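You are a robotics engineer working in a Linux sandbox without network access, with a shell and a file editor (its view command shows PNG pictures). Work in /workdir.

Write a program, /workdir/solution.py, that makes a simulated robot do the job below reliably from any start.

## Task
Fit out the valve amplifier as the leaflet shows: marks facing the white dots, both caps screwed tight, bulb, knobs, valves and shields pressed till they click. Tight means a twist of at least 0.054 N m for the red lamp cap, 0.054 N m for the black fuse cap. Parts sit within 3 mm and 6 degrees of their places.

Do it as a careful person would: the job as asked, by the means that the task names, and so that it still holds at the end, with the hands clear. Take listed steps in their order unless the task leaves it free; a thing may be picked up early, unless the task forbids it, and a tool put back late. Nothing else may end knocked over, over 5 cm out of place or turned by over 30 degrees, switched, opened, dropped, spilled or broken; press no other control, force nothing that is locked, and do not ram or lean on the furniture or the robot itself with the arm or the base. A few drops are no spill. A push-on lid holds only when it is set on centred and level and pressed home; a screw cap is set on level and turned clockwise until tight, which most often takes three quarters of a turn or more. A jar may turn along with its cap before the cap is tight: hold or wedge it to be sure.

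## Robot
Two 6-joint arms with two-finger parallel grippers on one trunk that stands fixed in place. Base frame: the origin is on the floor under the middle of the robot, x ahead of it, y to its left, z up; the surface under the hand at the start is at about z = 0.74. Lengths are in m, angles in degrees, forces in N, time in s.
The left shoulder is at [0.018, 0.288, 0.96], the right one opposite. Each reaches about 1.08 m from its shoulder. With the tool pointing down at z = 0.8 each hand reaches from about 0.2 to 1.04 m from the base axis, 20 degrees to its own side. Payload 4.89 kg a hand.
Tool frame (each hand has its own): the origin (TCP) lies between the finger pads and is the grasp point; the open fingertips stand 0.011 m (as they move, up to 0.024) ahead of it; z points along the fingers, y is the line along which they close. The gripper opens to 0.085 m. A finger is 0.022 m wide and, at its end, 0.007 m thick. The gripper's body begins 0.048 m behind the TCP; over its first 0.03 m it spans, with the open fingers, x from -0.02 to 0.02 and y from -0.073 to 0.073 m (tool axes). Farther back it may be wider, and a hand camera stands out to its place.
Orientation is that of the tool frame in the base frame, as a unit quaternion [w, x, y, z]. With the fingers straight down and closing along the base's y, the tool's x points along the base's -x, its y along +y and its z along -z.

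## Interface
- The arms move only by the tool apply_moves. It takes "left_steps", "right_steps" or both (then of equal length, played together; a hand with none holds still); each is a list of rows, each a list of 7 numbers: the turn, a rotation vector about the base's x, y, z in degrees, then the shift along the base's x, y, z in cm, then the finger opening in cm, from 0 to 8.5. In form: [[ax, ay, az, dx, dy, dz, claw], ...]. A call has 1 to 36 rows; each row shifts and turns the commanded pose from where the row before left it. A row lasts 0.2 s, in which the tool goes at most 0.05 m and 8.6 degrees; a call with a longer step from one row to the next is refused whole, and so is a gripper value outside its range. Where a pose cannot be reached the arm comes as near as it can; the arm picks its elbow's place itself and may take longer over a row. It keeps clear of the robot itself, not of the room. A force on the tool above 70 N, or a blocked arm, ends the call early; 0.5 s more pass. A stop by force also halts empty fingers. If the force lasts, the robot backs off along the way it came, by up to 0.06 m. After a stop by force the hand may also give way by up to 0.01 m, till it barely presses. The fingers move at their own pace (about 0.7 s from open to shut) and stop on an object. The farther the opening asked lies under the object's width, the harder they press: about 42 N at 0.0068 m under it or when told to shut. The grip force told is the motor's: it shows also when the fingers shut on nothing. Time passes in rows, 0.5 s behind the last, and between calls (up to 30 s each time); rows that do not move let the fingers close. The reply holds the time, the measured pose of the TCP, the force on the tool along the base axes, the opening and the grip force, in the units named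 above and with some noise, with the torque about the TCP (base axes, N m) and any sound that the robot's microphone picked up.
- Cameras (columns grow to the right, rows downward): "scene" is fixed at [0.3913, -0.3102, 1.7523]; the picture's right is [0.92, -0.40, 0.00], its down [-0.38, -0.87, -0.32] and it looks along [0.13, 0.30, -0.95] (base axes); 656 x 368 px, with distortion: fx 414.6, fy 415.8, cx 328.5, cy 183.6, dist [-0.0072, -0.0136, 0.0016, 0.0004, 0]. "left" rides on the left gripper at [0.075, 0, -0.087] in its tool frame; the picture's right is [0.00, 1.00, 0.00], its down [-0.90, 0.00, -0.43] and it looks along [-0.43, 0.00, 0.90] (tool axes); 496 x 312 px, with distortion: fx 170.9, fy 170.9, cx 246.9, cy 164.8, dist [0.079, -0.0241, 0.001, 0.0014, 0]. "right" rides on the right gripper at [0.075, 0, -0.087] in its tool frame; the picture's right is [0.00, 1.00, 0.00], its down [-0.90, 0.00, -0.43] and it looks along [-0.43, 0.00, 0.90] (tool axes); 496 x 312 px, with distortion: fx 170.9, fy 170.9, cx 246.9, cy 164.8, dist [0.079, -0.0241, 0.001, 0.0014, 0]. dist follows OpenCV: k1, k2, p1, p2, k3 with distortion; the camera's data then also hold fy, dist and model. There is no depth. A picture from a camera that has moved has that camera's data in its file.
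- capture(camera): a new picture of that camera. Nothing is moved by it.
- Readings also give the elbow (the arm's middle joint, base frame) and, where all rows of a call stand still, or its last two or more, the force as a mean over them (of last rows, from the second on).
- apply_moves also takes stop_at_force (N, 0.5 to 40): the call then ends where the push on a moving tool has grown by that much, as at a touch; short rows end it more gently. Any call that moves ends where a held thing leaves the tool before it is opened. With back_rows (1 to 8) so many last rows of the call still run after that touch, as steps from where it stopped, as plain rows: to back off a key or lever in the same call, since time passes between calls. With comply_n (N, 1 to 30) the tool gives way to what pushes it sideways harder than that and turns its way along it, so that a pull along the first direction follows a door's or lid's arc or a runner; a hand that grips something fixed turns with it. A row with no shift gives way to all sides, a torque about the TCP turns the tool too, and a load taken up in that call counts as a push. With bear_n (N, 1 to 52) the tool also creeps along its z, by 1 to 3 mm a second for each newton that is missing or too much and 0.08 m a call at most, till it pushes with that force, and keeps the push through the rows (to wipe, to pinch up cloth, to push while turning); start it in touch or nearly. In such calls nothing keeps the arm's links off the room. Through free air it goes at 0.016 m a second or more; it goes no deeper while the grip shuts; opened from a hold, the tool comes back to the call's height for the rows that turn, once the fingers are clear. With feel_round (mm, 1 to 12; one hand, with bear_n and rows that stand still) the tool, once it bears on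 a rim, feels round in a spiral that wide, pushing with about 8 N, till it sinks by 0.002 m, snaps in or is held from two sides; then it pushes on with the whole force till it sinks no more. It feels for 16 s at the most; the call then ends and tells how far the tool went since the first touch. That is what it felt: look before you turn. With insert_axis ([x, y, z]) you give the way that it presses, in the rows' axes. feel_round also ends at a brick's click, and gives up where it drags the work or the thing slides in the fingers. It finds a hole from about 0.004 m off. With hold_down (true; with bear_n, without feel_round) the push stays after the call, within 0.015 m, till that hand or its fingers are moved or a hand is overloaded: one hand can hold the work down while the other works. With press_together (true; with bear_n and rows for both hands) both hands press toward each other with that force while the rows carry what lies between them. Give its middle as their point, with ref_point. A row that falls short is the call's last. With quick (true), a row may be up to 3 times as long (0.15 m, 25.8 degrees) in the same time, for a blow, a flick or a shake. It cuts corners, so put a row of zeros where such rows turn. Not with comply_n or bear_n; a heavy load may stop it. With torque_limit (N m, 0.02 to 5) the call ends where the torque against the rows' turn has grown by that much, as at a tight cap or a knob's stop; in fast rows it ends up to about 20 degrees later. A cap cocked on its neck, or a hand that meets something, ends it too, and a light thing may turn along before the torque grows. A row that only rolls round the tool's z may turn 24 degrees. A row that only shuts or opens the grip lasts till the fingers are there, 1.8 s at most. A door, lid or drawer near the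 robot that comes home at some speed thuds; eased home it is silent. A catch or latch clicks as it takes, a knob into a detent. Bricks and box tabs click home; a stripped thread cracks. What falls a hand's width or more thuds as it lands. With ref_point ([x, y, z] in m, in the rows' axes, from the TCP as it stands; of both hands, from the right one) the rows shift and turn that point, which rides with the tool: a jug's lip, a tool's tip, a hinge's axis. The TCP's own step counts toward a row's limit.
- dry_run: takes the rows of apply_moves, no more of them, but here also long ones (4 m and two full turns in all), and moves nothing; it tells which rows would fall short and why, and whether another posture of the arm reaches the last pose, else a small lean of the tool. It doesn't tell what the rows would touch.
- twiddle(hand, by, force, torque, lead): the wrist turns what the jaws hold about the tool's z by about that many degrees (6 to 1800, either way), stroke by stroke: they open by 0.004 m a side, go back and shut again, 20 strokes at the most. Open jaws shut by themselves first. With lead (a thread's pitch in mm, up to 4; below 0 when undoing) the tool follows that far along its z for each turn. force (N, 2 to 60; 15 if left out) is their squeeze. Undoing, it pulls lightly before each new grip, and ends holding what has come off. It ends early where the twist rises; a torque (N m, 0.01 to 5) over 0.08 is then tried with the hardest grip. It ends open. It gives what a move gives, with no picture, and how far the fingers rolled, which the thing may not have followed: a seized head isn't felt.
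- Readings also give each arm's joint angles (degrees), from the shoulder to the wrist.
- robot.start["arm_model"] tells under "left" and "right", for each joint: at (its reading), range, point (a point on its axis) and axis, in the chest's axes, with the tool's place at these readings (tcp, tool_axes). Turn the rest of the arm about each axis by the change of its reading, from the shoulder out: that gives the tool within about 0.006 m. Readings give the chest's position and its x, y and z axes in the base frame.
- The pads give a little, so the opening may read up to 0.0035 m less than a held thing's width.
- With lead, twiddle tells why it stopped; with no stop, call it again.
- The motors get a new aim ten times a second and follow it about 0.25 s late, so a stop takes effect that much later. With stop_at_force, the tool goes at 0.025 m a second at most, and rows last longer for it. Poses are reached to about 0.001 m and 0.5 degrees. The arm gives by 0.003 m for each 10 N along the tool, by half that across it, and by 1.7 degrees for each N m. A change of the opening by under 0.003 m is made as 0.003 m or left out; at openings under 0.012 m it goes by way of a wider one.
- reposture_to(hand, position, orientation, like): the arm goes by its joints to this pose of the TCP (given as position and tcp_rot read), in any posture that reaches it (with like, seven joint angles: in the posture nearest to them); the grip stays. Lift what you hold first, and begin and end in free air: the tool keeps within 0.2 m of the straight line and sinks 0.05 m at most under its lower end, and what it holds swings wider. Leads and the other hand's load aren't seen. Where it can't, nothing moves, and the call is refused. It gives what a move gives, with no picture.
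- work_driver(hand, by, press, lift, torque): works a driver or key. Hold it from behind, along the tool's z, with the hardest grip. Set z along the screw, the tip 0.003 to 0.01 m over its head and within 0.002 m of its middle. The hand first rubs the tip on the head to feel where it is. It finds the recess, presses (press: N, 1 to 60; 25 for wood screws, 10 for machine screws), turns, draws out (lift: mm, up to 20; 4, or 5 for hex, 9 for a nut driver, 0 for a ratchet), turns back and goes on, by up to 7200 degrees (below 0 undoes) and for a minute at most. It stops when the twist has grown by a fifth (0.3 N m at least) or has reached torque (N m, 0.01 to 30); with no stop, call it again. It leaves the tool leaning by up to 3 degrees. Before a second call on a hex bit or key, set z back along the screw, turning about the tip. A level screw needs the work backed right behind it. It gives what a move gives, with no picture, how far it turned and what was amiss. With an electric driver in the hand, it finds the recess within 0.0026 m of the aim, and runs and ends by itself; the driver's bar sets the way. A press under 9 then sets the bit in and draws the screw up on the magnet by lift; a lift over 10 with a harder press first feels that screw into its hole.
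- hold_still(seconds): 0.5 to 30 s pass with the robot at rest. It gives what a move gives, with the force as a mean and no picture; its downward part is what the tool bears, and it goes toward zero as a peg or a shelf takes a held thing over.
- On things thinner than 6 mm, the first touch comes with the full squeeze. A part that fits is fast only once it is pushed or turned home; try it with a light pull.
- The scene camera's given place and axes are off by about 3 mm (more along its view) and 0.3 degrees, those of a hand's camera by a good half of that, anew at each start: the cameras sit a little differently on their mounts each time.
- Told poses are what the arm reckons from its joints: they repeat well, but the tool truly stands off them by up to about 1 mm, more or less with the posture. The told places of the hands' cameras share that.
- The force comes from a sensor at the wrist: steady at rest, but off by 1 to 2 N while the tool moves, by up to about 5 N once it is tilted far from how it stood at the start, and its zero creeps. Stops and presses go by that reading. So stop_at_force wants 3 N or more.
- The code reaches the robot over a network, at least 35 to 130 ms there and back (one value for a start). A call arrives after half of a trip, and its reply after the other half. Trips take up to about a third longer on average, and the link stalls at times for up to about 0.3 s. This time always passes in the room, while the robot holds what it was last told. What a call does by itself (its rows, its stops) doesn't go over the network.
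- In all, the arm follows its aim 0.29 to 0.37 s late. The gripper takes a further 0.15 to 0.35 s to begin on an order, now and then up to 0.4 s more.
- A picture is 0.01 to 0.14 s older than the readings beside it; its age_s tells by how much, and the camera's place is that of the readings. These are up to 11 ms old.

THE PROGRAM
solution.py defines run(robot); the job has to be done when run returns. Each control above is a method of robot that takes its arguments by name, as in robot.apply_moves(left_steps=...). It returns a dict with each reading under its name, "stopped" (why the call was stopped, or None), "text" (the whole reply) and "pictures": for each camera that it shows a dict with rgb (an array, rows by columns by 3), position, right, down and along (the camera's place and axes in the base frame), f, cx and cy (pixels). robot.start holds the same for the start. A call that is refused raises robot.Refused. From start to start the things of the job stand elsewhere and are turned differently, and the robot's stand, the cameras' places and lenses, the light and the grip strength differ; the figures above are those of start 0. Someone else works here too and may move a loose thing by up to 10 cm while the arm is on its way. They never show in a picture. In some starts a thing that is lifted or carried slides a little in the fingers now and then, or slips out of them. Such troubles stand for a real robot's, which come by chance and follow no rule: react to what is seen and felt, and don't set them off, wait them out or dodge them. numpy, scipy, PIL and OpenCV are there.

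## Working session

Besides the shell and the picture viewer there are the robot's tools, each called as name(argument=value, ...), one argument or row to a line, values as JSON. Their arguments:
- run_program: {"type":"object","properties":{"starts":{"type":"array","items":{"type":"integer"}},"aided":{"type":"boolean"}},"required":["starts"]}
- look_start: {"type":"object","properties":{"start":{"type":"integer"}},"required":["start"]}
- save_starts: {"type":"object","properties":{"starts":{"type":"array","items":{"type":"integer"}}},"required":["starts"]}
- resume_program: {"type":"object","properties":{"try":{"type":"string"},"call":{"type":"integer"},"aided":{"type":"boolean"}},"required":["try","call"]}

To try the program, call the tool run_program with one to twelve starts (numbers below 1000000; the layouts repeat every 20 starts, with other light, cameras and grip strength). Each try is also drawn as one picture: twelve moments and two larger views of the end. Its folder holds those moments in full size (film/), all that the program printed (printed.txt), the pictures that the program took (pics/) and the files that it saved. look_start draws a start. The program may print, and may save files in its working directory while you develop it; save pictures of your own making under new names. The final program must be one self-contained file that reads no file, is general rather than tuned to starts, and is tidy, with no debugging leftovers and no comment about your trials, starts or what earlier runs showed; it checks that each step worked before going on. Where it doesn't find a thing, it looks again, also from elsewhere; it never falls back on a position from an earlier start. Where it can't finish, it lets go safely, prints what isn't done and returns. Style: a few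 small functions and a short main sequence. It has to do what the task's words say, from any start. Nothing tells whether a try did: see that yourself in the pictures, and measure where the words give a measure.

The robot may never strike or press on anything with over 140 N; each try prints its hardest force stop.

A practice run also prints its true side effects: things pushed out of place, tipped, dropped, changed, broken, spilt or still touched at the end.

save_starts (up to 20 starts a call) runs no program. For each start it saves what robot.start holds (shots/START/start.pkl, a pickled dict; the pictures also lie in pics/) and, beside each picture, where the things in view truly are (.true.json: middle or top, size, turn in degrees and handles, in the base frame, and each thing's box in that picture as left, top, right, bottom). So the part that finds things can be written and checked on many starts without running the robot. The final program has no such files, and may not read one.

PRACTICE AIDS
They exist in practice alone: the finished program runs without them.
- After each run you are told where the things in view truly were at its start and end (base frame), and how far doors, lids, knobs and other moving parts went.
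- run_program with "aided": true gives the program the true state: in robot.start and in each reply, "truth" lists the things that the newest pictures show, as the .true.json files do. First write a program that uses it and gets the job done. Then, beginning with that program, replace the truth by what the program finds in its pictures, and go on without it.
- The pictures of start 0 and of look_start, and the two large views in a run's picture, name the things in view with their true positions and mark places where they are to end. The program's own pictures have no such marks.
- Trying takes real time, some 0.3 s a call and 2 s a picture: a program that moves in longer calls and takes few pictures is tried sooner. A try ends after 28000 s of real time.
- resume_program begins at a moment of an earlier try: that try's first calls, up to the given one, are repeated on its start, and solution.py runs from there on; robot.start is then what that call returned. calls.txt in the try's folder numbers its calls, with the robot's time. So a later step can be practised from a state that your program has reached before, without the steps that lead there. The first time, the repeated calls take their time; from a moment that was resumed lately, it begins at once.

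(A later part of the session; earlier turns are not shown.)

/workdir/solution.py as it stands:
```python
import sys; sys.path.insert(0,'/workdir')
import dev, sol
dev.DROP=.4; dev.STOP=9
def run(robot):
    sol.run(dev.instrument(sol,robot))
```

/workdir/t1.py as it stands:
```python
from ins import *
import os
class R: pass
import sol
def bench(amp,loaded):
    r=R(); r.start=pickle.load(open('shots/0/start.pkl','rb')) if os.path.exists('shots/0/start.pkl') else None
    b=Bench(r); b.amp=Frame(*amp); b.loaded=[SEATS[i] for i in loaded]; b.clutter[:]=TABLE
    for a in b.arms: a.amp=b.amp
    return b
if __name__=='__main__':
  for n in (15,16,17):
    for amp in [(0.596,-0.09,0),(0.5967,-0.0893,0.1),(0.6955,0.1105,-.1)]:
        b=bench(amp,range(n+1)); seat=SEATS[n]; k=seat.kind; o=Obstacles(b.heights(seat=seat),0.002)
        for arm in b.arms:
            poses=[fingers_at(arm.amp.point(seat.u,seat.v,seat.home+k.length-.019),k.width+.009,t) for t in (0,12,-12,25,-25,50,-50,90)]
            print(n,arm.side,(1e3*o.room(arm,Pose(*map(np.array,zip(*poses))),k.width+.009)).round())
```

```bash
cd /workdir && cat src/6_job.py; cat dev.py
```

```text
# ---------------------------------------------------------------- fitting

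def foot_height(arm):
    return (arm.pose.at + arm.axes @ arm.held.foot)[2]


def feel_length(arm, seat, above):
    """Touches a socket's rim with the valve in the hand, to learn how far that reaches out of the fingers."""
    arm.move(above._replace(at=above.at + 0.004 * above.axes[:, 1]))
    touched = arm.lower(0.012)
    error, part = foot_height(arm) - seat.clear, arm.held.part
    arm.move(arm.pose.raised(0.004))
    if not touched or abs(error) > 0.005:
        raise Trouble(f"the {seat.kind.name} has slid in the fingers")
    arm.held = arm.held._replace(part=part._replace(middle=part.middle - error * part.axis))
    return above.raised(error)


def set_in(bench, arm, seat):
    """Lowers the part in the hand into its seat, feeling round for the hole if need be."""
    home, part, name = seat_pose(arm.held, seat, Obstacles(bench.heights(seat=seat), 0)), arm.held.part, seat.kind.name
    if not home:
        raise Trouble(f"the {name} cannot reach its seat")
    above = home.raised(seat.clear - seat.home + 0.005)
    bench.travel(arm, above.raised(0.02))
    check_hold(arm)
    if arm.move(above, step=0.005, stop_at_force=6):
        raise Trouble(f"the {name} has slid in the fingers")
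    if seat.kind in (SMALL, POWER, RECTIFIER):
        above = feel_length(arm, seat, above)
        arm.move(above)
    arm.settle(above)
    arm.clicked = False
    arm.lower(foot_height(arm) - seat.home + 0.002)
    if seat.kind in (SHIELD, FUSE_CAP) and foot_height(arm) > seat.clear - 0.007:
        arm.held = arm.held._replace(part=part._replace(heading=part.heading + 180))
        raise Trouble(f"the {name} is the wrong way round")
    arm.bear(seat.push)
    for spiral in (3, 5):
        if foot_height(arm) > seat.inside and not arm.clicked:
            arm.bear(seat.push, feel_round=spiral)
    check_hold(arm)
    lowest = seat.home - (0.0005 if seat.finish is screw_tight else 0.005)
    if not arm.clicked and not lowest < foot_height(arm) < seat.inside:
        raise Trouble(f"the {name} does not go in")
    bench.loaded.append(seat)


def go_over(bench, arm, seat, tips, opening, turns=(0, 45, -45, 90, -90)):
    """Brings a hand upright over a seat with its fingertips at a height. Returns the arm that could."""
    if arm.held:
        let_go(arm)
    obstacles = Obstacles(bench.heights(seat=seat), 0.002)
    for arm in sorted(bench.arms, key=lambda other: other is not arm):
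        poses = [fingers_at(arm.amp.point(seat.u, seat.v, tips), opening, arm.amp.yaw + turn) for turn in turns]
        for pose in obstacles.free(arm, poses, opening):
            arm.opening, arm.clicked = opening, False
            bench.travel(arm, pose.raised(0.03))
            arm.settle(pose.raised(0.03))
            if arm.move(pose, step=0.005, stop_at_force=6):
                raise Trouble(f"the fingers met something over the {seat.kind.name}")
            arm.settle(pose)
            return arm
    raise Trouble(f"the seat of the {seat.kind.name} is out of reach")


def take_hold(bench, arm, seat):
    """Shuts the fingers on the part that should stand in a seat."""
    arm.grip(seat.kind.width - 0.007)
    if arm.width < seat.kind.width - 0.004:
        bench.loaded.remove(seat)
        raise Trouble(f"the {seat.kind.name} is not in its seat")


def touch_top(bench, arm, seat):
    """Puts shut fingertips on the part in a seat. Returns the arm."""
    top = seat.home + seat.kind.length
    arm = go_over(bench, arm, seat, top + seat.inside - seat.home + 0.005, 0)
    if not arm.lower(arm.tips - top + 0.006):
        bench.loaded.remove(seat)
        raise Trouble(f"the {seat.kind.name} is not in its seat")
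    return arm


def check_height(arm, seat):
    proud = arm.tips - seat.home - seat.kind.length
    arm.move(arm.pose.raised(0.02))
    if proud > 0.0015:
        raise Trouble(f"the {seat.kind.name} stands {1000 * proud:.0f} mm too high")


def check_seated(bench, arm, seat):
    check_height(touch_top(bench, arm, seat), seat)


def press_till_click(arm):
    for force in (15, 22, 30, 38):
        if not arm.clicked:
            arm.bear(force)


def press_on_top(bench, arm, seat):
    if not arm.clicked:
        arm = touch_top(bench, arm, seat)
        press_till_click(arm)
        check_height(arm, seat)
        if not arm.clicked:
            raise Trouble(f"the {seat.kind.name} did not click")


def press_in_hand(bench, arm, seat):
    """Presses home the part in the hand. One that does not click is kept hold of, to be taken out again."""
    if arm.held:
        press_till_click(arm)
        if not arm.clicked:
            bench.loaded.remove(seat)
            raise Trouble(f"the {seat.kind.name} did not click")
        let_go(arm)


def press_and_point(bench, arm, seat):
    """Presses a knob home, looks at its mark and turns that to the dot if need be."""
    kind = seat.kind
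    press_in_hand(bench, arm, seat)
    for _ in range(3):
        view = bench.look_down(arm.amp.point(seat.u, seat.v), arm)
        mark = view and find_mark(view, Part(kind, view.arm.amp.point(seat.u, seat.v, seat.home + kind.length / 2), 0, 90))
        if mark is None:
            raise Trouble(f"the mark of the {kind.name} is not seen")
        error = wrap(mark - arm.amp.yaw)
        if abs(error) < 3.5:
            return
        flats = sorted(wrap(error + 22.5 + np.arange(0, 360, 45)), key=lambda turn: abs(turn - error / 2))
        arm = go_over(bench, arm, seat, seat.home + kind.hold + 0.002, kind.width + 0.009, flats)
        take_hold(bench, arm, seat)
        arm.turn_to(arm.pose.yaw - error)
        let_go(arm)
    raise Trouble(f"the {kind.name} does not point at its dot")


def twist(arm, torque):
    """Screws on the cap between the fingers. Tells whether it goes no farther under a torque."""
    for _ in range(4):
        reply = arm.call("twiddle", hand=arm.side, by=1300, force=15, torque=torque, lead=1)
        arm.opening = arm.width
        if "rose to the torque" in reply["text"] and reply["fingers rolled"] < 6:
            return True
    return False


def screw_tight(bench, arm, seat):
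    """Screws a cap down gently, feels that it is down, and only then tightens it."""
    for torque in (0.07, 0.1):
        arm = go_over(bench, arm, seat, seat.home + seat.kind.length - 0.012, seat.kind.width + 0.012)
        tight = twist(arm, torque)
        arm.move(arm.pose.raised(0.03), step=0.01)
        check_seated(bench, arm, seat)
    if not tight:
        raise Trouble(f"the {seat.kind.name} does not come tight")


def find_stripe(view, seat):
    """The heading of the white stripe on the base of the valve in a socket, if the camera sees it."""
    foot = view.arm.amp.point(seat.u, seat.v)
    angles = heading(view.at - foot) + np.arange(-80, 81.0)
    points = foot + 0.016 * level(angles) + np.linspace(0.025, 0.042, 12)[:, None, None] * UP
    white = np.median(view.sample(points, np.log(view.rgb.min(-1) + 12))[0], 0)
    ridge = white[16:-16] - np.maximum(white[:-32], white[32:])
    if ridge.max() < 0.35 or not 15 < ridge.argmax() < len(ridge) - 16:
        return None
    return np.average(angles[16:-16], weights=(ridge - 0.5 * ridge.max()).clip(0))


def seek_stripe(bench, arm, seat):
    """Takes the camera round a valve till it sees the stripe. One that it does not see is taken to be at the back."""
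    for side in arm.amp.yaw + np.array([0, 60, 120, -60, -120, 180]):
        eye = arm.amp.point(seat.u, seat.v, DECK + 0.23) - 0.115 * level(side)
        view = bench.look_from(eye, side + np.array([0, 30, -30]), [arm])
        stripe = view and find_stripe(view, seat)
        if stripe is not None:
            return stripe
    return arm.amp.yaw


def key_and_press(bench, arm, seat):
    """Turns a valve that stands loosely in its socket till its stripe faces the dot, and presses it home."""
    kind = seat.kind
    if arm.held:
        let_go(arm)
    if not amplifier_stays(bench):
        get_ready(bench)
    stripe = seek_stripe(bench, arm, seat)
    turns = stripe + 180 - arm.amp.yaw + np.array([0, 12, -12, 25, -25, 50, -50])
    arm = go_over(bench, arm, seat, seat.home + kind.length - 0.019, kind.width + 0.009, turns)
    take_hold(bench, arm, seat)
    for _ in range(4):
        arm.turn_to(arm.pose.yaw + arm.amp.yaw + 180 - stripe)
        stripe = find_stripe(arm.look(), seat)
        error = 180 if stripe is None else abs(wrap(arm.amp.yaw + 180 - stripe))
        if not 1.5 < error < 180:
            break
    if error > 2.5 or abs(wrap(arm.pose.yaw - arm.amp.yaw)) > 30:
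        raise Trouble(f"the stripe of the {kind.name} does not face its dot yet")
    press_till_click(arm)
    let_go(arm)
    if not arm.clicked:
        raise Trouble(f"the {kind.name} did not click")


# ---------------------------------------------------------------- the job

class Seat(NamedTuple):
    """A part's place. Its foot is free above clear, has entered below inside and ends at home."""
    kind: Kind
    u: float
    v: float
    clear: float
    inside: float
    home: float
    push: float
    finish: Callable

    def shares_place(self, other):
        return (self.u, self.v) == (other.u, other.v)


def seats(kind, u, vs, heights, push, finish):
    return [Seat(kind, u, v, *(DECK + height / 1000 for height in heights), push, finish) for v in vs]


SEATS = [
    *seats(FUSE, -0.056, [-0.128], (18.2, 12, 0), 5, check_seated),
    *seats(BULB, -0.056, [-0.085], (10.7, 7, 0), 6, press_on_top),
    *seats(FUSE_CAP, -0.056, [-0.128], (32, 20, 13), 5, screw_tight),
    *seats(LAMP_CAP, -0.056, [-0.085], (27, 9.7, 4.5), 5, screw_tight),
    *seats(CREAM_KNOB, -0.056, [0.126, -0.042], (15, 9, 2.7), 10, press_and_point),
    *seats(BLACK_KNOB, -0.056, [0.084, 0.042, 0], (15, 9, 2.7), 10, press_and_point),
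    *seats(SMALL, 0, [0.124, 0.078, 0.032], (7, 5, 0.7), 17, press_in_hand),
    *seats(SHIELD, 0, [0.124, 0.078, 0.032], (54, 4.5, 0), 6, press_in_hand),
    *seats(RECTIFIER, 0, [-0.124], (12.2, 10, 0), 13, key_and_press),
    *seats(POWER, 0, [-0.071, -0.02], (12.2, 10, 0), 13, key_and_press),
]


def recover(bench, seat):
    """Gets the hands empty and clear after a step that went wrong, and looks for what fell."""
    fallen = None
    for arm in bench.arms:
        loose = arm.held and seat not in bench.loaded
        if loose and arm.holds:
            arm.move(arm.pose.raised(0.03), step=0.01)
            lay_aside(bench, arm)
        elif loose:
            fallen = at_rest(arm.held.part.kind, arm.pose.at, 0, arm.held.part.kind.pitch)
            bench.dropped.append(fallen.kind)
        if arm.held or arm.width > arm.opening + 0.002:
            let_go(arm)
    if bench.deck_view and seat not in bench.loaded:
        search_deck(bench, fallen.kind if fallen else seat.kind)
    if fallen:
        search_mat(bench, fallen)


def attempt(bench, step, *arguments):
    """Tells whether a step went through, and says why if not."""
    try:
        step(bench, *arguments)
        return True
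    except (Trouble, ValueError, cv2.error, bench.arms[0].robot.Refused) as trouble:
        print(f"Trouble: {trouble}")
        return False


def fit(bench, seat, surveys):
    recover(bench, seat)
    if not amplifier_stays(bench):
        get_ready(bench)
    if seat not in bench.loaded:
        bench.worker = fetch(bench, seat, surveys)
        set_in(bench, bench.worker, seat)
    seat.finish(bench, bench.worker, seat)


def see_to(bench, seat):
    """Fits one part, with several attempts. Tells whether it worked."""
    surveys, bench.deck_view = [0.1, 0.05, 0.0], None
    done = any(attempt(bench, fit, seat, surveys) for _ in range(8))
    attempt(bench, recover, seat)
    return done


def stand_clear(bench):
    for arm in bench.arms:
        bench.travel(arm, arm.home)


def run(robot):
    bench, undone = Bench(robot), []
    ready = any(attempt(bench, get_ready) for _ in range(3))
    for seat in SEATS:
        if not ready or any(map(seat.shares_place, undone)) or not see_to(bench, seat):
            undone.append(seat)
    attempt(bench, stand_clear)
    print("Not done: " + ", ".join(seat.kind.name for seat in undone) if undone else "The amplifier is fitted out.")
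import re,sys,pickle,numpy as np,time,traceback,os
np.set_printoptions(precision=4,suppress=True,linewidth=170,legacy='1.25')
LOG=None; STOP=2; DROP=0; RNG=np.random.default_rng()
def log(*a):
    print(*a,file=LOG or sys.stdout)
def extra(t): 
    t=' | '.join(l for l in t.split('\n') if not re.match(r'(time|left_|right_|chest|left joints|right joints)',l))
    t=re.sub(r'; the commanded pose [^|]*','',t)
    t=re.sub(r'stopped in row (\d+) \(\w+ hand\):',r'row\1',t)
    return t.replace('the force on the tool changed by as much as was asked','FSTOP').replace('it sank and bears again, or is held from two sides','SANK')
class Spy:
    def __init__(s,r):
        global LOG
        LOG=open('log.txt','w',buffering=1)
        s.r=r; s.start=r.start; s.Refused=r.Refused; s.truth=r.start.get('truth'); s.n=0; s.t=0; s.drop=False; s.watch=0
    def __getattr__(s,name):
        def f(**k):
            if name=='apply_moves' and s.drop:
                key=[a for a in k if a.endswith('steps')][0]; rows=[list(r) for r in k[key]]; s.drop=False
                j=int(RNG.integers(1,min(15,len(rows))+1)); rows=rows[:j+3]+[[0]*6+rows[-1][6:]]*max(0,j+3-len(rows)); w=rows[-1][6]
                for r in rows[j-1:]: r[6]=w+1.2
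                y=s.r.apply_moves(**{key:rows}); s.n+=1
                x=s.r.apply_moves(**{key:[[0]*6+[w]]*2}); x={**x,'stopped':'test drop'}; s.watch=3
                log('DROP',s.what,f'row {j}/{len(k[key])}',y[key[:-5]+'position'],extra(y['text']),extra(x['text']))
            else: x=getattr(s.r,name)(**k)
            if name=='capture' and s.watch and x.get('truth'):
                s.watch-=1; log('LANDED',[(t['centre'].round(3).tolist(),t['tilt']) for t in map(lambda t:{**t,'centre':np.array(t['centre'])},x['truth']) if t['name']==NAMES[s.what]])
            s.n+=1; s.t=x.get('time',s.t)
            if 'truth' in x: s.truth=x['truth']
            if name=='capture': log(f'  #{s.n} pic',k['camera'],*([list(x),x['text']] if s.n<5 else [])); return x
            if name=='twiddle': log('TWIST',k['torque'],extra(x['text'])[:70],[q for q in x if q[:4] not in('left','righ')] if 'rolled' not in ''.join(x) else '')
            if name=='dry_run': log('  dry',x['text']); return x
            h=k.get('hand') or ('left' if 'left_steps' in k else 'right')
            o={a:b for a,b in k.items() if not a.endswith('steps') and a not in('hand','insert_axis')}
            log(f'  #{s.n}',h[0].upper(),len(k.get(h+'_steps',[])),o or '','t',x['time'],x[h+'_position'],'F',x[h+'_wrist_force'],'w',x[h+'_gripper_width'],x[h+'_grip_force'],extra(x['text']))
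            return x
        return f
NAMES={'fuse':'mains fuse','rectifier':'rectifier valve','power valve':'power valve','small valve':'small valve','shield':'valve shield','lamp cap':'red lamp cap','fuse cap':'black fuse cap','bulb':'pilot bulb','black knob':'black amplifier knob','cream knob':'cream amplifier knob'}
def instrument(S,robot):
    """logs what the program's steps do"""
    spy=Spy(robot); mm=lambda a:(np.asarray(a)*1e3).round(1); st=dict(views=[],n=0)
    def P(p): return f'{p.kind.name} {p.middle[:2].round(3)} h{p.heading:.0f} fit{p.fit:.2f}'+(' wood' if p.in_wood else '')+(f' PITCH{p.pitch}' if p.toppled else '')+' DECK'*bool(p.on_deck)
    def tr(kind,at):
        ts=[t for t in spy.truth or [] if t['name']==NAMES[kind.name] and np.hypot(*(t['centre']-at)[:2])<.02]
        return min(ts,key=lambda t:np.hypot(*(t['centre']-at)[:2])) if ts else None
    def hook(owner,name,pre=None,post=None):
        f=getattr(owner,name,None)
        if not f: return
        def g(*a,**k):
            if pre: pre(*a,**k)
            r=f(*a,**k)
            if post: post(r,*a,**k)
            return r
        setattr(owner,name,g)
    def keep(tag,v,**k):
        st['n']+=1; pickle.dump(dict(view=(v.picture,tuple(v.pose),v.opening,v.at,v.axes),truth=spy.truth,call=spy.n,**k),open(f'{tag}_{st["n"]:03d}.pkl','wb'))
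    def look(v,arm): st['last']=v
    mv=S.Arm.move
    def move(a,*p,**k):
        if len(p)>1 and a.held and RNG.random()<DROP and not st.get('dropped')==id(st.get('seat')): spy.drop=True; spy.what=a.held.part.kind.name; st['dropped']=id(st.get('seat'))
        return mv(a,*p,**k)
    S.Arm.move=move
    hook(S.Arm,'look',post=look)
    hook(S,'calibrate',post=lambda r,b,a:(st.update(b=b),log('CAL',a.side,np.array(a.amp),mm(a.mount[:3]),np.degrees(a.mount[3:]).round(2))))
    hook(S.Bench,'take_in',pre=lambda b,vs,*a:len(vs)>1 and (st.update(sv=st.get('sv',0)+1),pickle.dump(dict(views=[(v.picture,tuple(v.pose),v.opening,v.at,v.axes) for v in vs],amp=tuple(b.amp),leaflet=tuple(b.leaflet),loaded=[S.SEATS.index(x) for x in b.loaded]),open(f'survey_{st["sv"]}.pkl','wb'))))
    hook(S,'survey',post=lambda r,b,*a:log('SURVEY',len(b.parts),'weak:',[P(p) for p in b.parts if p.fit<.72]))
    def insp(r,b,part,arm=None,reach=0):
        ps=[p for p in b.parts if b.watcher(p)]; o=''
        for p in ps:
            t=tr(p.kind,p.middle); o+=P(p)+(f' err{mm(p.middle-t["centre"])[:2]} yaw{t["yaw"]}' if t else '')
            if t and p.kind in S.KNOBS: o+=f' markerr {S.wrap(p.heading-t["yaw"]-90):.0f}'
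        keep('insp',st['last'],amp=tuple(b.amp),parts=[(p.kind.name,*p[1:]) for p in ps],asked=(part.kind.name,*part[1:]),loaded=[S.SEATS.index(x) for x in b.loaded])
        log('INSPECT',f'{st["n"]}',P(part),'->',o)
    hook(S,'inspect',post=insp)
    hook(S,'pick_up',pre=lambda b,g:log('PICK',g.arm.side,P(g.part),f'yaw{g.pose.yaw:.0f} tilt{g.pose.tilt:.0f} open{mm(g.opening)}'),post=lambda r,b,g:log('HELD',g.part.kind.name,mm(g.arm.width),mm(g.arm.held.foot)))
    def stays(r,b):
        v=st['last']; a=b.worker.amp; keep('deck',v,amp=tuple(a),side=v.arm.side,loaded=[S.SEATS.index(x) for x in b.loaded]); log('STAYS',st['n'],r,np.array([np.linalg.norm(v.project(a.point(*S.DOTS[n]))-p) for n,p in S.find_dots(v,a,.006)]).round(1))
    hook(S,'amplifier_stays',post=stays)
    hook(S,'search_deck',post=lambda r,b,k:[log('ONDECK',P(p),(lambda t:t and (mm(p.middle-t['centre']),t['tilt']))(tr(p.kind,p.middle))) for p in b.parts if p.on_deck])
    hook(S,'lay_aside',pre=lambda b,a:log('LAY',a.held.part.kind.name))
    hook(S,'find_nudge',post=lambda r,b,p:log('ROLL',P(p),r and (r[0].side,mm(r[1]),round(float(r[2].yaw)),r[2].tilt)))
    def true(s,a):
        amp=st['b'].amp; o=np.array([round((amp.x+.004)/.05)*.05-.004+s.u,round((amp.y-.01)/.05)*.05+.01+s.v,0]); t=tr(s.kind,o)
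        return f'T({(t["centre"][0]-o[0])*1e3:.0f},{(t["centre"][1]-o[1])*1e3:.0f},{(t["centre"][2]-s.kind.length/2-s.home)*1e3:.0f},{t["tilt"]})' if t else ''
    def mark(r,v,k):
        if k.middle[2]>.78:
            t=tr(k.kind,k.middle); keep('mark',v,knob=(k.kind.name,*k[1:])); log('MARK',st['n'],r and round(r,1),t and t['yaw']+90)
    hook(S,'find_mark',post=mark)
    def foot(a,tag):
        s=st.get('seat'); 
        if s and st.get('setting') and a.held:
            f=a.pose.at+a.axes@a.held.foot; st['setting'].append(f'{tag}{mm(f-a.amp.point(s.u,s.v,s.home))}'+('*' if a.clicked else '')+true(s,a))
        elif s and a.held and tag[:4]=='bear': log('PRESS',s.kind.name,tag,mm(a.pose.at+a.axes@a.held.foot-a.amp.point(s.u,s.v,s.home)),'*'*a.clicked,true(s,a))
        elif s and not a.held: log('TIPS',s.kind.name,tag,mm(a.tips-s.home-s.kind.length),'*'*a.clicked)
    hook(S.Arm,'lower',post=lambda r,a,*x,**k:foot(a,'touch' if r else 'free'))
    hook(S.Arm,'bear',post=lambda r,a,f,**k:foot(a,('feel' if k else 'bear')+str(f)))
    si=S.set_in
    def set_in(b,a,s,*x):
        st['setting']=[f'{s.kind.name} {a.side[0]} in{mm(s.inside-s.home)}']
        try: return si(b,a,s,*x)
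        finally: log('SET',*st.pop('setting'))
    S.set_in=set_in
    hook(S,'find_stripe',post=lambda r,a,s:(keep('stripe',a,seat=S.SEATS.index(s),found=r,amp=tuple(a.arm.amp)),log('STRIPE',st['n'],f'hand{a.pose.yaw:.0f}',r and round(S.wrap(r),1),[(S.wrap(t['yaw']-90),t['tilt']) for t in spy.truth or [] if 'valve' in t['name'] and np.hypot(*(t['centre']-a.arm.amp.point(s.u,s.v))[:2])<.01])))
    hook(S,'see_to',pre=lambda b,s:(st.update(seat=s),log('FIT',S.SEATS.index(s),s.kind.name,'call',spy.n,'t',spy.t)),post=lambda r,b,s:log('DONE' if r else 'FAILED',s.kind.name))
    def say(*a):
        log('SAYS',*a,'call',spy.n)
        if 'way round' not in a[0] and 'test drop' not in a[0] and a[0] not in st.setdefault('said',[]) and (len(st['said'])<4 or a[0][:4]!='Trou'): print(*a); st['said'].append(a[0])
    S.print=say
    ft=S.see_to
    def fit(b,s):
        if st.get('bad',0)>=STOP: return False
        r=ft(b,s); st['bad']=st.get('bad',0)+(not r); return r
    S.see_to=fit
    return spy
```

```bash
cd /workdir && cp sol_v3.py solution.py; for s in 302 305; do echo == $s; grep -v '^  #' runs/037_start$s/log.txt | awk '/^FIT/{buf=""} {buf=buf"\n"$0} /^FAILED/{print buf}' | cut -c1-170 | grep -v STAYS | head -90; done
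```

```text
== 302

FIT 8 black knob call 500 t 1273.8
INSPECT 49 black knob [ 0.448 -0.159] h267 fit0.70 PITCH-9 -> black knob [ 0.448 -0.151] h-116 fit0.89 err[ 0.3 -0.5] yaw153.0 markerr 1
PICK right black knob [ 0.448 -0.151] h-116 fit0.89 yaw-4 tilt0 open33.3
HELD black knob 18.4 [-0.1  0.  30.9]
DROP black knob row 11/22 [0.5053, -0.0816, 0.8595]  
SET black knob r in6.3
SAYS Trouble: the arm was stopped on its way: test drop call 515
LANDED [([0.483, -0.066, 0.751], 99), ([0.54, 0.002, 0.802], 0), ([0.54, 0.044, 0.802], 0)]
LANDED [([0.483, -0.066, 0.751], 99), ([0.54, 0.002, 0.802], 0), ([0.54, 0.044, 0.802], 0)]
INSPECT 50 black knob [ 0.505 -0.082] h0 fit1.00 -> 
LANDED [([0.483, -0.066, 0.751], 99), ([0.54, 0.002, 0.802], 0), ([0.54, 0.044, 0.802], 0)]
INSPECT 52 black knob [ 0.484 -0.067] h11 fit0.77 PITCH-9 -> black knob [ 0.483 -0.066] h15 fit0.80 PITCH-9 err[0.2 0.1] yaw122.0 markerr 163
PICK right black knob [ 0.483 -0.066] h15 fit0.80 PITCH-9 yaw195 tilt14 open39.4
HELD black knob 24.0 [-6.5  0.  13.2]
LAY black knob
INSPECT 53 black knob [ 0.444 -0.04 ] h180 fit1.00 PITCH-9 -> black knob [ 0.444 -0.039] h177 fit0.80 PITCH-9 err[-0.6 -0.4] yaw-72.0 markerr 159
PICK right black knob [ 0.444 -0.039] h177 fit0.80 PITCH-9 yaw177 tilt0 open39.4
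HELD black knob 24.0 [ 8.8 -0.  12. ]
LAY black knob
INSPECT 54 black knob [ 0.444 -0.04 ] h180 fit1.00 PITCH-9 -> black knob [ 0.444 -0.04 ] h179 fit0.79 PITCH-9 err[ 0.3 -0.9] yaw-70.0 markerr 159
PICK right black knob [ 0.444 -0.04 ] h179 fit0.79 PITCH-9 yaw179 tilt0 open39.4
HELD black knob 24.0 [ 8.6 -0.  12.4]
LAY black knob
INSPECT 55 black knob [ 0.444 -0.04 ] h180 fit1.00 PITCH-9 -> black knob [ 0.444 -0.039] h179 fit0.81 PITCH-9 err[-0.2 -0.3] yaw-70.0 markerr 159
PICK right black knob [ 0.444 -0.039] h179 fit0.81 PITCH-9 yaw179 tilt0 open39.4
HELD black knob 24.0 [ 8.5  0.  12.8]
LAY black knob
INSPECT 56 black knob [ 0.444 -0.04 ] h180 fit1.00 PITCH-9 -> black knob [ 0.445 -0.04 ] h177 fit0.82 PITCH-9 err[-0.5  0. ] yaw-69.0 markerr 156
PICK right black knob [ 0.445 -0.04 ] h177 fit0.82 PITCH-9 yaw177 tilt0 open39.4
HELD black knob 24.0 [ 9.   0.  12.5]
LAY black knob
INSPECT 57 black knob [ 0.444 -0.04 ] h180 fit1.00 PITCH-9 -> black knob [ 0.444 -0.04 ] h-177 fit0.81 PITCH-9 err[-0.1 -0.2] yaw-65.0 markerr 158
PICK right black knob [ 0.444 -0.04 ] h-177 fit0.81 PITCH-9 yaw-177 tilt0 open39.4
HELD black knob 24.0 [ 8.4 -0.  12.4]
LAY black knob
INSPECT 58 black knob [ 0.444 -0.04 ] h180 fit1.00 PITCH-9 -> black knob [ 0.444 -0.04 ] h-179 fit0.80 PITCH-9 err[ 0. -0.] yaw-68.0 markerr 159
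PICK right black knob [ 0.444 -0.04 ] h-179 fit0.80 PITCH-9 yaw-179 tilt0 open39.4
HELD black knob 24.0 [ 8.6  0.  12.1]
LAY black knob
INSPECT 59 black knob [ 0.444 -0.04 ] h180 fit1.00 PITCH-9 -> black knob [ 0.445 -0.041] h-179 fit0.81 PITCH-9 err[ 0.5 -0.5] yaw-69.0 markerr 160
PICK right black knob [ 0.445 -0.041] h-179 fit0.81 PITCH-9 yaw-179 tilt0 open39.4
HELD black knob 24.0 [ 7.8 -0.  12.4]
LAY black knob
INSPECT 60 black knob [ 0.444 -0.04 ] h180 fit1.00 PITCH-9 -> black knob [ 0.444 -0.04 ] h-179 fit0.81 PITCH-9 err[-0.6 -0.1] yaw-71.0 markerr 162
PICK right black knob [ 0.444 -0.04 ] h-179 fit0.81 PITCH-9 yaw-179 tilt0 open39.4
HELD black knob 24.0 [ 8.3  0.  12.5]
LAY black knob
INSPECT 61 black knob [ 0.444 -0.04 ] h180 fit1.00 PITCH-9 -> black knob [ 0.444 -0.04 ] h79 fit0.78 PITCH-9 err[-1.  -0.6] yaw-72.0 markerr 61
PICK right black knob [ 0.444 -0.04 ] h79 fit0.78 PITCH-9 yaw79 tilt0 open39.4
HELD black knob 17.6 [ 8.6  0.  12.7]
LAY black knob
INSPECT 62 black knob [ 0.444 -0.04 ] h180 fit1.00 PITCH-9 -> black knob [ 0.441 -0.041] h-91 fit0.84 PITCH-9 err[-0.5 -0.5] yaw23.0 markerr 156
PICK right black knob [ 0.441 -0.041] h-91 fit0.84 PITCH-9 yaw-91 tilt0 open39.4
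HELD black knob 24.0 [ 8.6  0.  12.1]
LAY black knob
INSPECT 63 black knob [ 0.444 -0.04 ] h180 fit1.00 PITCH-9 -> black knob [ 0.445 -0.04 ] h-179 fit0.79 PITCH-9 err[0.1 0.1] yaw-65.0 markerr 156
PICK right black knob [ 0.445 -0.04 ] h-179 fit0.79 PITCH-9 yaw-179 tilt0 open39.4
HELD black knob 24.0 [ 9.  -0.  12.7]
LAY black knob
INSPECT 64 black knob [ 0.444 -0.04 ] h180 fit1.00 PITCH-9 -> black knob [ 0.444 -0.039] h-179 fit0.79 PITCH-9 err[ 0.3 -0.3] yaw-67.0 markerr 158
PICK right black knob [ 0.444 -0.039] h-179 fit0.79 PITCH-9 yaw-179 tilt0 open39.4
HELD black knob 24.0 [ 9.2 -0.  12.6]
LAY black knob
INSPECT 65 black knob [ 0.444 -0.04 ] h180 fit1.00 PITCH-9 -> black knob [ 0.443 -0.04 ] h-179 fit0.80 PITCH-9 err[ 0.1 -0.3] yaw-67.0 markerr 158
PICK right black knob [ 0.443 -0.04 ] h-179 fit0.80 PITCH-9 yaw-179 tilt0 open39.4
HELD black knob 24.0 [ 8.7  0.  12.3]
LAY black knob
INSPECT 66 black knob [ 0.444 -0.04 ] h180 fit1.00 PITCH-9 -> black knob [ 0.445 -0.04 ] h179 fit0.80 PITCH-9 err[-0.  -0.6] yaw-70.0 markerr 159
PICK right black knob [ 0.445 -0.04 ] h179 fit0.80 PITCH-9 yaw179 tilt0 open39.4
HELD black knob 24.0 [ 8.8  0.  13.1]
LAY black knob
INSPECT 67 black knob [ 0.444 -0.04 ] h180 fit1.00 PITCH-9 -> black knob [ 0.444 -0.04 ] h-179 fit0.81 PITCH-9 err[-0.1 -0.2] yaw-69.0 markerr 160
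SAYS Trouble: no black knob could be picked up call 782
INSPECT 69 black knob [ 0.444 -0.04 ] h181 fit0.81 PITCH-9 -> black knob [ 0.444 -0.04 ] h-179 fit0.80 PITCH-9 err[-0.1 -0.3] yaw-69.0 markerr 160
PICK right black knob [ 0.444 -0.04 ] h-179 fit0.80 PITCH-9 yaw-179 tilt0 open39.4
HELD black knob 24.0 [ 9.3  0.  12.7]
LAY black knob
INSPECT 70 black knob [ 0.444 -0.04 ] h180 fit1.00 PITCH-9 -> black knob [ 0.444 -0.04 ] h179 fit0.81 PITCH-9 err[-0.6 -0.4] yaw-70.0 markerr 159
PICK right black knob [ 0.444 -0.04 ] h179 fit0.81 PITCH-9 yaw179 tilt0 open39.4
HELD black knob 24.0 [ 9.3 -0.  12.6]
LAY black knob
INSPECT 71 black knob [ 0.444 -0.04 ] h180 fit1.00 PITCH-9 -> black knob [ 0.444 -0.04 ] h-179 fit0.82 PITCH-9 err[-0.  -0.1] yaw-68.0 markerr 159
PICK right black knob [ 0.444 -0.04 ] h-179 fit0.82 PITCH-9 yaw-179 tilt0 open39.4
HELD black knob 24.0 [ 9.1 -0.  12.9]
LAY black knob
INSPECT 72 black knob [ 0.444 -0.04 ] h180 fit1.00 PITCH-9 -> black knob [ 0.444 -0.041] h-179 fit0.81 PITCH-9 err[-0.   0.4] yaw-68.0 markerr 159
PICK right black knob [ 0.444 -0.041] h-179 fit0.81 PITCH-9 yaw-179 tilt0 open39.4
HELD black knob 24.0 [ 8.8  0.  12.6]
LAY black knob
== 305

FIT 0 fuse call 56 t 146.7
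PICK right fuse [ 0.574 -0.299] h0 fit0.94 wood yaw22 tilt0 open21.2
HELD fuse 6.4 [-0.3 -0.  44.4]
DROP fuse row 8/11 [0.5399, -0.2189, 0.878]  
SET fuse r in12.0
SAYS Trouble: the arm was stopped on its way: test drop call 73
LANDED []
LANDED [([0.553, -0.243, 0.756], 0)]
INSPECT 4 fuse [ 0.54  -0.219] h0 fit1.00 -> 
LANDED []
INSPECT 6 power valve [0.377 0.063] h299 fit0.69 -> power valve [0.377 0.06 ] h-59 fit0.68 err[0.4 0.9] yaw-145.0
INSPECT 7 fuse [ 0.575 -0.298] h0 fit0.65 wood -> 
INSPECT 8 fuse [ 0.614 -0.304] h0 fit0.65 wood -> 
SURVEY 17 weak: ['power valve [0.377 0.06 ] h301 fit0.68']
INSPECT 9 power valve [0.376 0.062] h301 fit0.67 -> power valve [0.378 0.06 ] h-61 fit0.68 err[0.6 0.8] yaw-145.0
INSPECT 10 fuse [ 0.574 -0.299] h0 fit0.65 wood -> 
INSPECT 11 fuse [ 0.614 -0.304] h0 fit0.65 wood -> 
SURVEY 17 weak: ['power valve [0.378 0.06 ] h299 fit0.68']
INSPECT 12 fuse [ 0.574 -0.299] h0 fit0.65 wood -> 
INSPECT 13 fuse [ 0.614 -0.304] h0 fit0.65 wood -> 
SURVEY 17 weak: ['power valve [0.378 0.061] h301 fit0.70']
SAYS Trouble: no fuse could be picked up call 185
SAYS Trouble: no fuse could be picked up call 189
SAYS Trouble: no fuse could be picked up call 193
SAYS Trouble: no fuse could be picked up call 197
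SAYS Trouble: no fuse could be picked up call 201
SAYS Trouble: no fuse could be picked up call 205
SAYS Trouble: no fuse could be picked up call 209
FAILED fuse

FIT 5 cream knob call 390 t 968.3
INSPECT 34 cream knob [ 0.586 -0.366] h351 fit0.81 -> cream knob [ 0.585 -0.367] h-44 fit0.87 err[-1.   0.1] yaw-134.0 markerr 0
PICK right cream knob [ 0.585 -0.367] h-44 fit0.87 yaw-21 tilt0 open33.3
HELD cream knob 18.2 [ 0.4  0.  30.5]
DROP cream knob row 2/19 [0.5849, -0.3669, 0.8693]  
SET cream knob r in6.3
SAYS Trouble: the arm was stopped on its way: test drop call 405
LANDED [([0.563, -0.424, 0.751], 99), ([0.54, 0.036, 0.802], 0)]
LANDED [([0.563, -0.424, 0.751], 99), ([0.54, 0.036, 0.802], 0)]
INSPECT 35 cream knob [ 0.585 -0.367] h0 fit1.00 -> 
LANDED [([0.563, -0.424, 0.751], 99), ([0.54, 0.036, 0.802], 0)]
INSPECT 37 power valve [0.376 0.063] h299 fit0.70 -> power valve [0.377 0.06 ] h-61 fit0.68 err[-0.3  1. ] yaw-145.0
INSPECT 38 fuse [ 0.575 -0.299] h0 fit0.65 wood -> 
INSPECT 39 fuse [ 0.614 -0.304] h0 fit0.65 wood -> 
SURVEY 13 weak: ['power valve [0.377 0.06 ] h299 fit0.68']
INSPECT 40 power valve [0.376 0.061] h301 fit0.66 -> power valve [0.377 0.06 ] h-59 fit0.68 err[0.1 1.1] yaw-145.0
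INSPECT 41 fuse [ 0.574 -0.298] h0 fit0.65 wood -> 
INSPECT 42 fuse [ 0.614 -0.304] h0 fit0.65 wood -> 
SURVEY 13 weak: ['power valve [0.377 0.06 ] h301 fit0.68']
INSPECT 43 cream knob [ 0.562 -0.423] h271 fit0.68 PITCH-9 -> 
INSPECT 44 fuse [ 0.574 -0.299] h0 fit0.65 wood -> 
INSPECT 45 fuse [ 0.614 -0.304] h0 fit0.65 wood -> 
SURVEY 13 weak: ['power valve [0.378 0.061] h301 fit0.70']
SAYS Trouble: no cream knob could be picked up call 521
SAYS Trouble: no cream knob could be picked up call 527
SAYS Trouble: no cream knob could be picked up call 533
SAYS Trouble: no cream knob could be picked up call 539
SAYS Trouble: no cream knob could be picked up call 545
SAYS Trouble: no cream knob could be picked up call 551
SAYS Trouble: no cream knob could be picked up call 557
FAILED cream knob

FIT 15 rectifier call 1039 t 2509.2
INSPECT 100 rectifier [0.389 0.116] h309 fit0.89 -> rectifier [0.388 0.121] h-51 fit0.90 err[-0.9  1.1] yaw128.0
PICK left rectifier [0.388 0.121] h-51 fit0.90 yaw129 tilt0 open46.6
HELD rectifier 32.0 [-24.5  -0.   19.7]
LAY rectifier
INSPECT 101 rectifier [ 0.442 -0.098] h90 fit1.00 -> rectifier [ 0.442 -0.098] h89 fit0.93 err[-1.   0.5] yaw-1.0
PICK left rectifier [ 0.442 -0.098] h89 fit0.93 yaw89 tilt38 open40.6
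HELD rectifier 32.6 [49.5 -0.  50.4]
DROP rectifier row 11/26 [0.5015, -0.1311, 0.9121] heard: thud heard: crash
SET rectifier l in10.0
SAYS Trouble: the arm was stopped on its way: test drop call 1076
LANDED [([-8.298, 4.082, -60.0], 90)]
LANDED [([-8.298, 4.082, -60.0], 90)]
LANDED [([-8.298, 4.082, -60.0], 90)]
INSPECT 102 rectifier [ 0.501 -0.131] h0 fit1.00 -> 
INSPECT 104 cream knob [ 0.562 -0.423] h269 fit0.63 PITCH-9 -> 
INSPECT 105 fuse [ 0.575 -0.299] h0 fit0.65 wood -> 
INSPECT 106 fuse [ 0.614 -0.304] h0 fit0.65 wood -> 
INSPECT 107 rectifier [0.546 0.109] h0 fit0.65 wood -> 
INSPECT 108 rectifier [0.606 0.11 ] h0 fit0.65 wood -> 
INSPECT 109 rectifier [0.486 0.108] h0 fit0.65 wood -> 
SURVEY 3 weak: ['power valve [ 0.382 -0.013] h299 fit0.72']
INSPECT 110 fuse [ 0.574 -0.298] h0 fit0.65 wood -> 
INSPECT 111 fuse [ 0.614 -0.304] h0 fit0.65 wood -> 
INSPECT 112 rectifier [0.546 0.11 ] h0 fit0.65 wood -> 
INSPECT 113 rectifier [0.606 0.11 ] h0 fit0.65 wood -> 
INSPECT 114 rectifier [0.486 0.11 ] h0 fit0.65 wood -> 
```

```bash
cd /workdir && cat slips.py; cat drops.py; cat ins.py; cat t22.py; cat summ.py; ls runs | sed 's/_start.*//' | sort | uniq -c | tail -20
```

```text
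import glob,re,sys,numpy as np
n=0
for f in sorted(glob.glob('runs/0*_start*/log.txt')):
    if int(f[5:8])<int(sys.argv[1]): continue
    L=open(f).read().split('\n'); picks=sum(l.startswith('HELD') or l.startswith('PICK') and 0 for l in L); n+=1
    ev=[]
    for i,l in enumerate(L):
        if 'left the tool' in l or 'thud' in l:
            j=max([k for k in range(i) if L[k].startswith('PICK')],default=None)
            if j is None or any(e[0]==j for e in ev): continue
            ev.append((j,i))
    print(f[5:-8],'picks',picks,'slips',len(ev))
    for j,i in ev:
        print('    ',L[j][:100]); 
        for k in range(max(j,i-2),i+1): print('        ',re.sub(r'F \[.*?\] ','',L[k])[:150])
import glob,re,sys,numpy as np,ast
for f in sorted(glob.glob(f'runs/{sys.argv[1]}_start*/log.txt')):
    L=[l for l in open(f).read().split('\n') if l[:3]!='  #']
    amp=np.array(re.search(r'CAL right \[(.*?)\]',' '.join(L))[1].split(),float)[:2]
    for i,l in enumerate(L):
        if l.startswith('DROP'):
            m=re.match(r'DROP (.*) row (\S+) (\[.*?\])',l); p=np.array(ast.literal_eval(m[3])); end=next(k for k in range(i,len(L)) if L[k][:4] in('DONE','FAIL'))
            seen=[x for k in range(i,end) if L[k][:6]=='LANDED' for x in ast.literal_eval(L[k][7:])]
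            seat=lambda c,t:c[2]>.8 and t<3 and min(abs(c[0]-amp[0]),abs(c[0]-amp[0]+.056))<.002
            seen=[x for x in seen if not seat(*x)]
            c=min(seen,key=lambda x:np.hypot(*(x[0]-p)[:2]),default=None); mm=lambda a:np.rint(1e3*np.array(a)).astype(int)
            print(f[14:16],f'{m[1]:11s} {m[2]:6s}',mm(p-[*amp,.74]),'->',*([mm(np.array(c[0])-[*amp,.74]),'tilt',c[1]] if c else ['?']),L[end][:4],'thud'*('thud' in l))
from sv import *
K={k.kind.name:k.kind for k in SEATS}
def lv(f):
    d=pickle.load(open(f,'rb')); pic,pose,op,at,axes=d['view']
    v=View(pic,Pose(*pose),op,np.zeros(6),None); v.at,v.axes=at,axes; d['v']=v
    d['parts']=[Part(K[p[0]],*p[1:]) for p in d.get('parts',[])]; return d
def crop(v,p,res=.0004,m=.012):
    a=np.arange(-p.kind.length/2-m,p.kind.length/2+m,res); c=np.arange(-p.kind.radius-.006,p.kind.radius+.006,res)
    P=p.middle+a[None,:,None]*level(p.heading)+c[:,None,None]*level(p.heading+90)
    im=cv2.remap(v.rgb,v.project(P).astype(np.float32),None,cv2.INTER_CUBIC); return (im*110/np.median(im[[0,1,-2,-1]])).clip(0,255)
def sheet(ims,cols,f='v/a.png'):
    h,w=max(i.shape[0] for i in ims),max(i.shape[1] for i in ims)
    ims=[np.pad(i,((0,h+2-i.shape[0]),(0,w+2-i.shape[1]),(0,0))) for i in ims]
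    while len(ims)%cols: ims.append(ims[0]*0)
    save(f,np.vstack([np.hstack(ims[i:i+cols]) for i in range(0,len(ims),cols)]))
if __name__=='__main__':
    ims=[]
    for f in sorted(glob.glob(sys.argv[1]+'/insp*.pkl')):
        d=lv(f)
        for p in d['parts']:
            if p.kind.name in sys.argv[2].split(','):
                im=np.ascontiguousarray(crop(d['v'],p)); cv2.putText(im,f.split('start')[1].replace('/insp_',':')[:-4]+f' h{p.heading:.0f}',(2,10),0,.35,(255,255,0),1); ims.append(im)
    sheet(ims[:int(sys.argv[4]) if len(sys.argv)>4 else 99],int(sys.argv[3]))
from t1 import *
import json,re
from PIL import Image
def picview(run,call):
    """the view taken at a call, from the log and pics"""
    L=[l for l in open(run+'/log.txt') if ' pic ' in l]; i=[int(re.search(r'#(\d+)',l)[1]) for l in L].index(call); side=L[i].split()[2]
    f=sorted(x for x in glob.glob(run+'/pics/*.png') if '/000_' not in x)[i]; p=json.load(open(f[:-3]+'json')); p['rgb']=np.array(Image.open(f)); assert side in f
    R=camera_axes(p); ax=R.as_matrix()@np.array([[0,1,0],[-.9022,0,-.4313],[-.4313,0,.9022]]); y,l,t=Rotation.from_matrix(ax*[-1,1,-1]).as_euler('ZXY',degrees=True)
    pose=Pose(np.array(p['position'])-ax@[.075,0,-.087],y,t,l)
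    return View(p,pose,.04,np.append(R.inv().apply(p['position']-pose.at),[0,0,0]),None)
if __name__=='__main__':
    ims=[]; run='runs/035_start33'; txt=open(run+'/log.txt').read()
    for m in re.finditer(r'STOOD shield \[(.*)\]',txt):
        place=np.array(m[1].split(),float); calls=[int(x) for x in re.findall(r'#(\d+) pic',txt[m.end():])[1:3]]
        V=[picview(run,c) for c in calls]; p=at_rest(SHIELD,place,0,0)
        print(place,[v.at.round(3) for v in V],[(round((q.fit-.6)*5,2),q.pitch) for q in (find_upright(vs,np.ones(CELLS),p,.02) for vs in (V,V[:1],V[1:]))])
        ims+=[v.sample(at_height(place+grid(*[np.linspace(.06,-.06,240)]*2),TABLE+.059),v.rgb)[0] for v in V]
    sheet(ims,4)
# one line per start: troubles and outcome
import sys,glob,re,collections
for d in sorted(glob.glob(f'runs/{sys.argv[1]}_start*'),key=lambda d:int(d.split('start')[1])):
    L=[l for l in open(d+'/log.txt') if l.startswith('SAYS')]
    c=collections.Counter(re.sub(r' call \d+\n','',l[5:]).replace('Trouble: ','') for l in L if 'way round' not in l and 'test drop' not in l)
    print(d.split('start')[1],dict(c),'nudges',sum(l.startswith('ROLL') for l in open(d+'/log.txt')),'surveys',sum(l.startswith('SURVEY') for l in open(d+'/log.txt')))
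      1 018
      1 019
      8 020
     12 021
      8 022
      8 023
     12 024
      2 025
     10 026
      2 027
      2 028
      4 029
      1 030
     12 031
      4 032
      2 033
      3 034
      4 035
      4 036
      8 037
```

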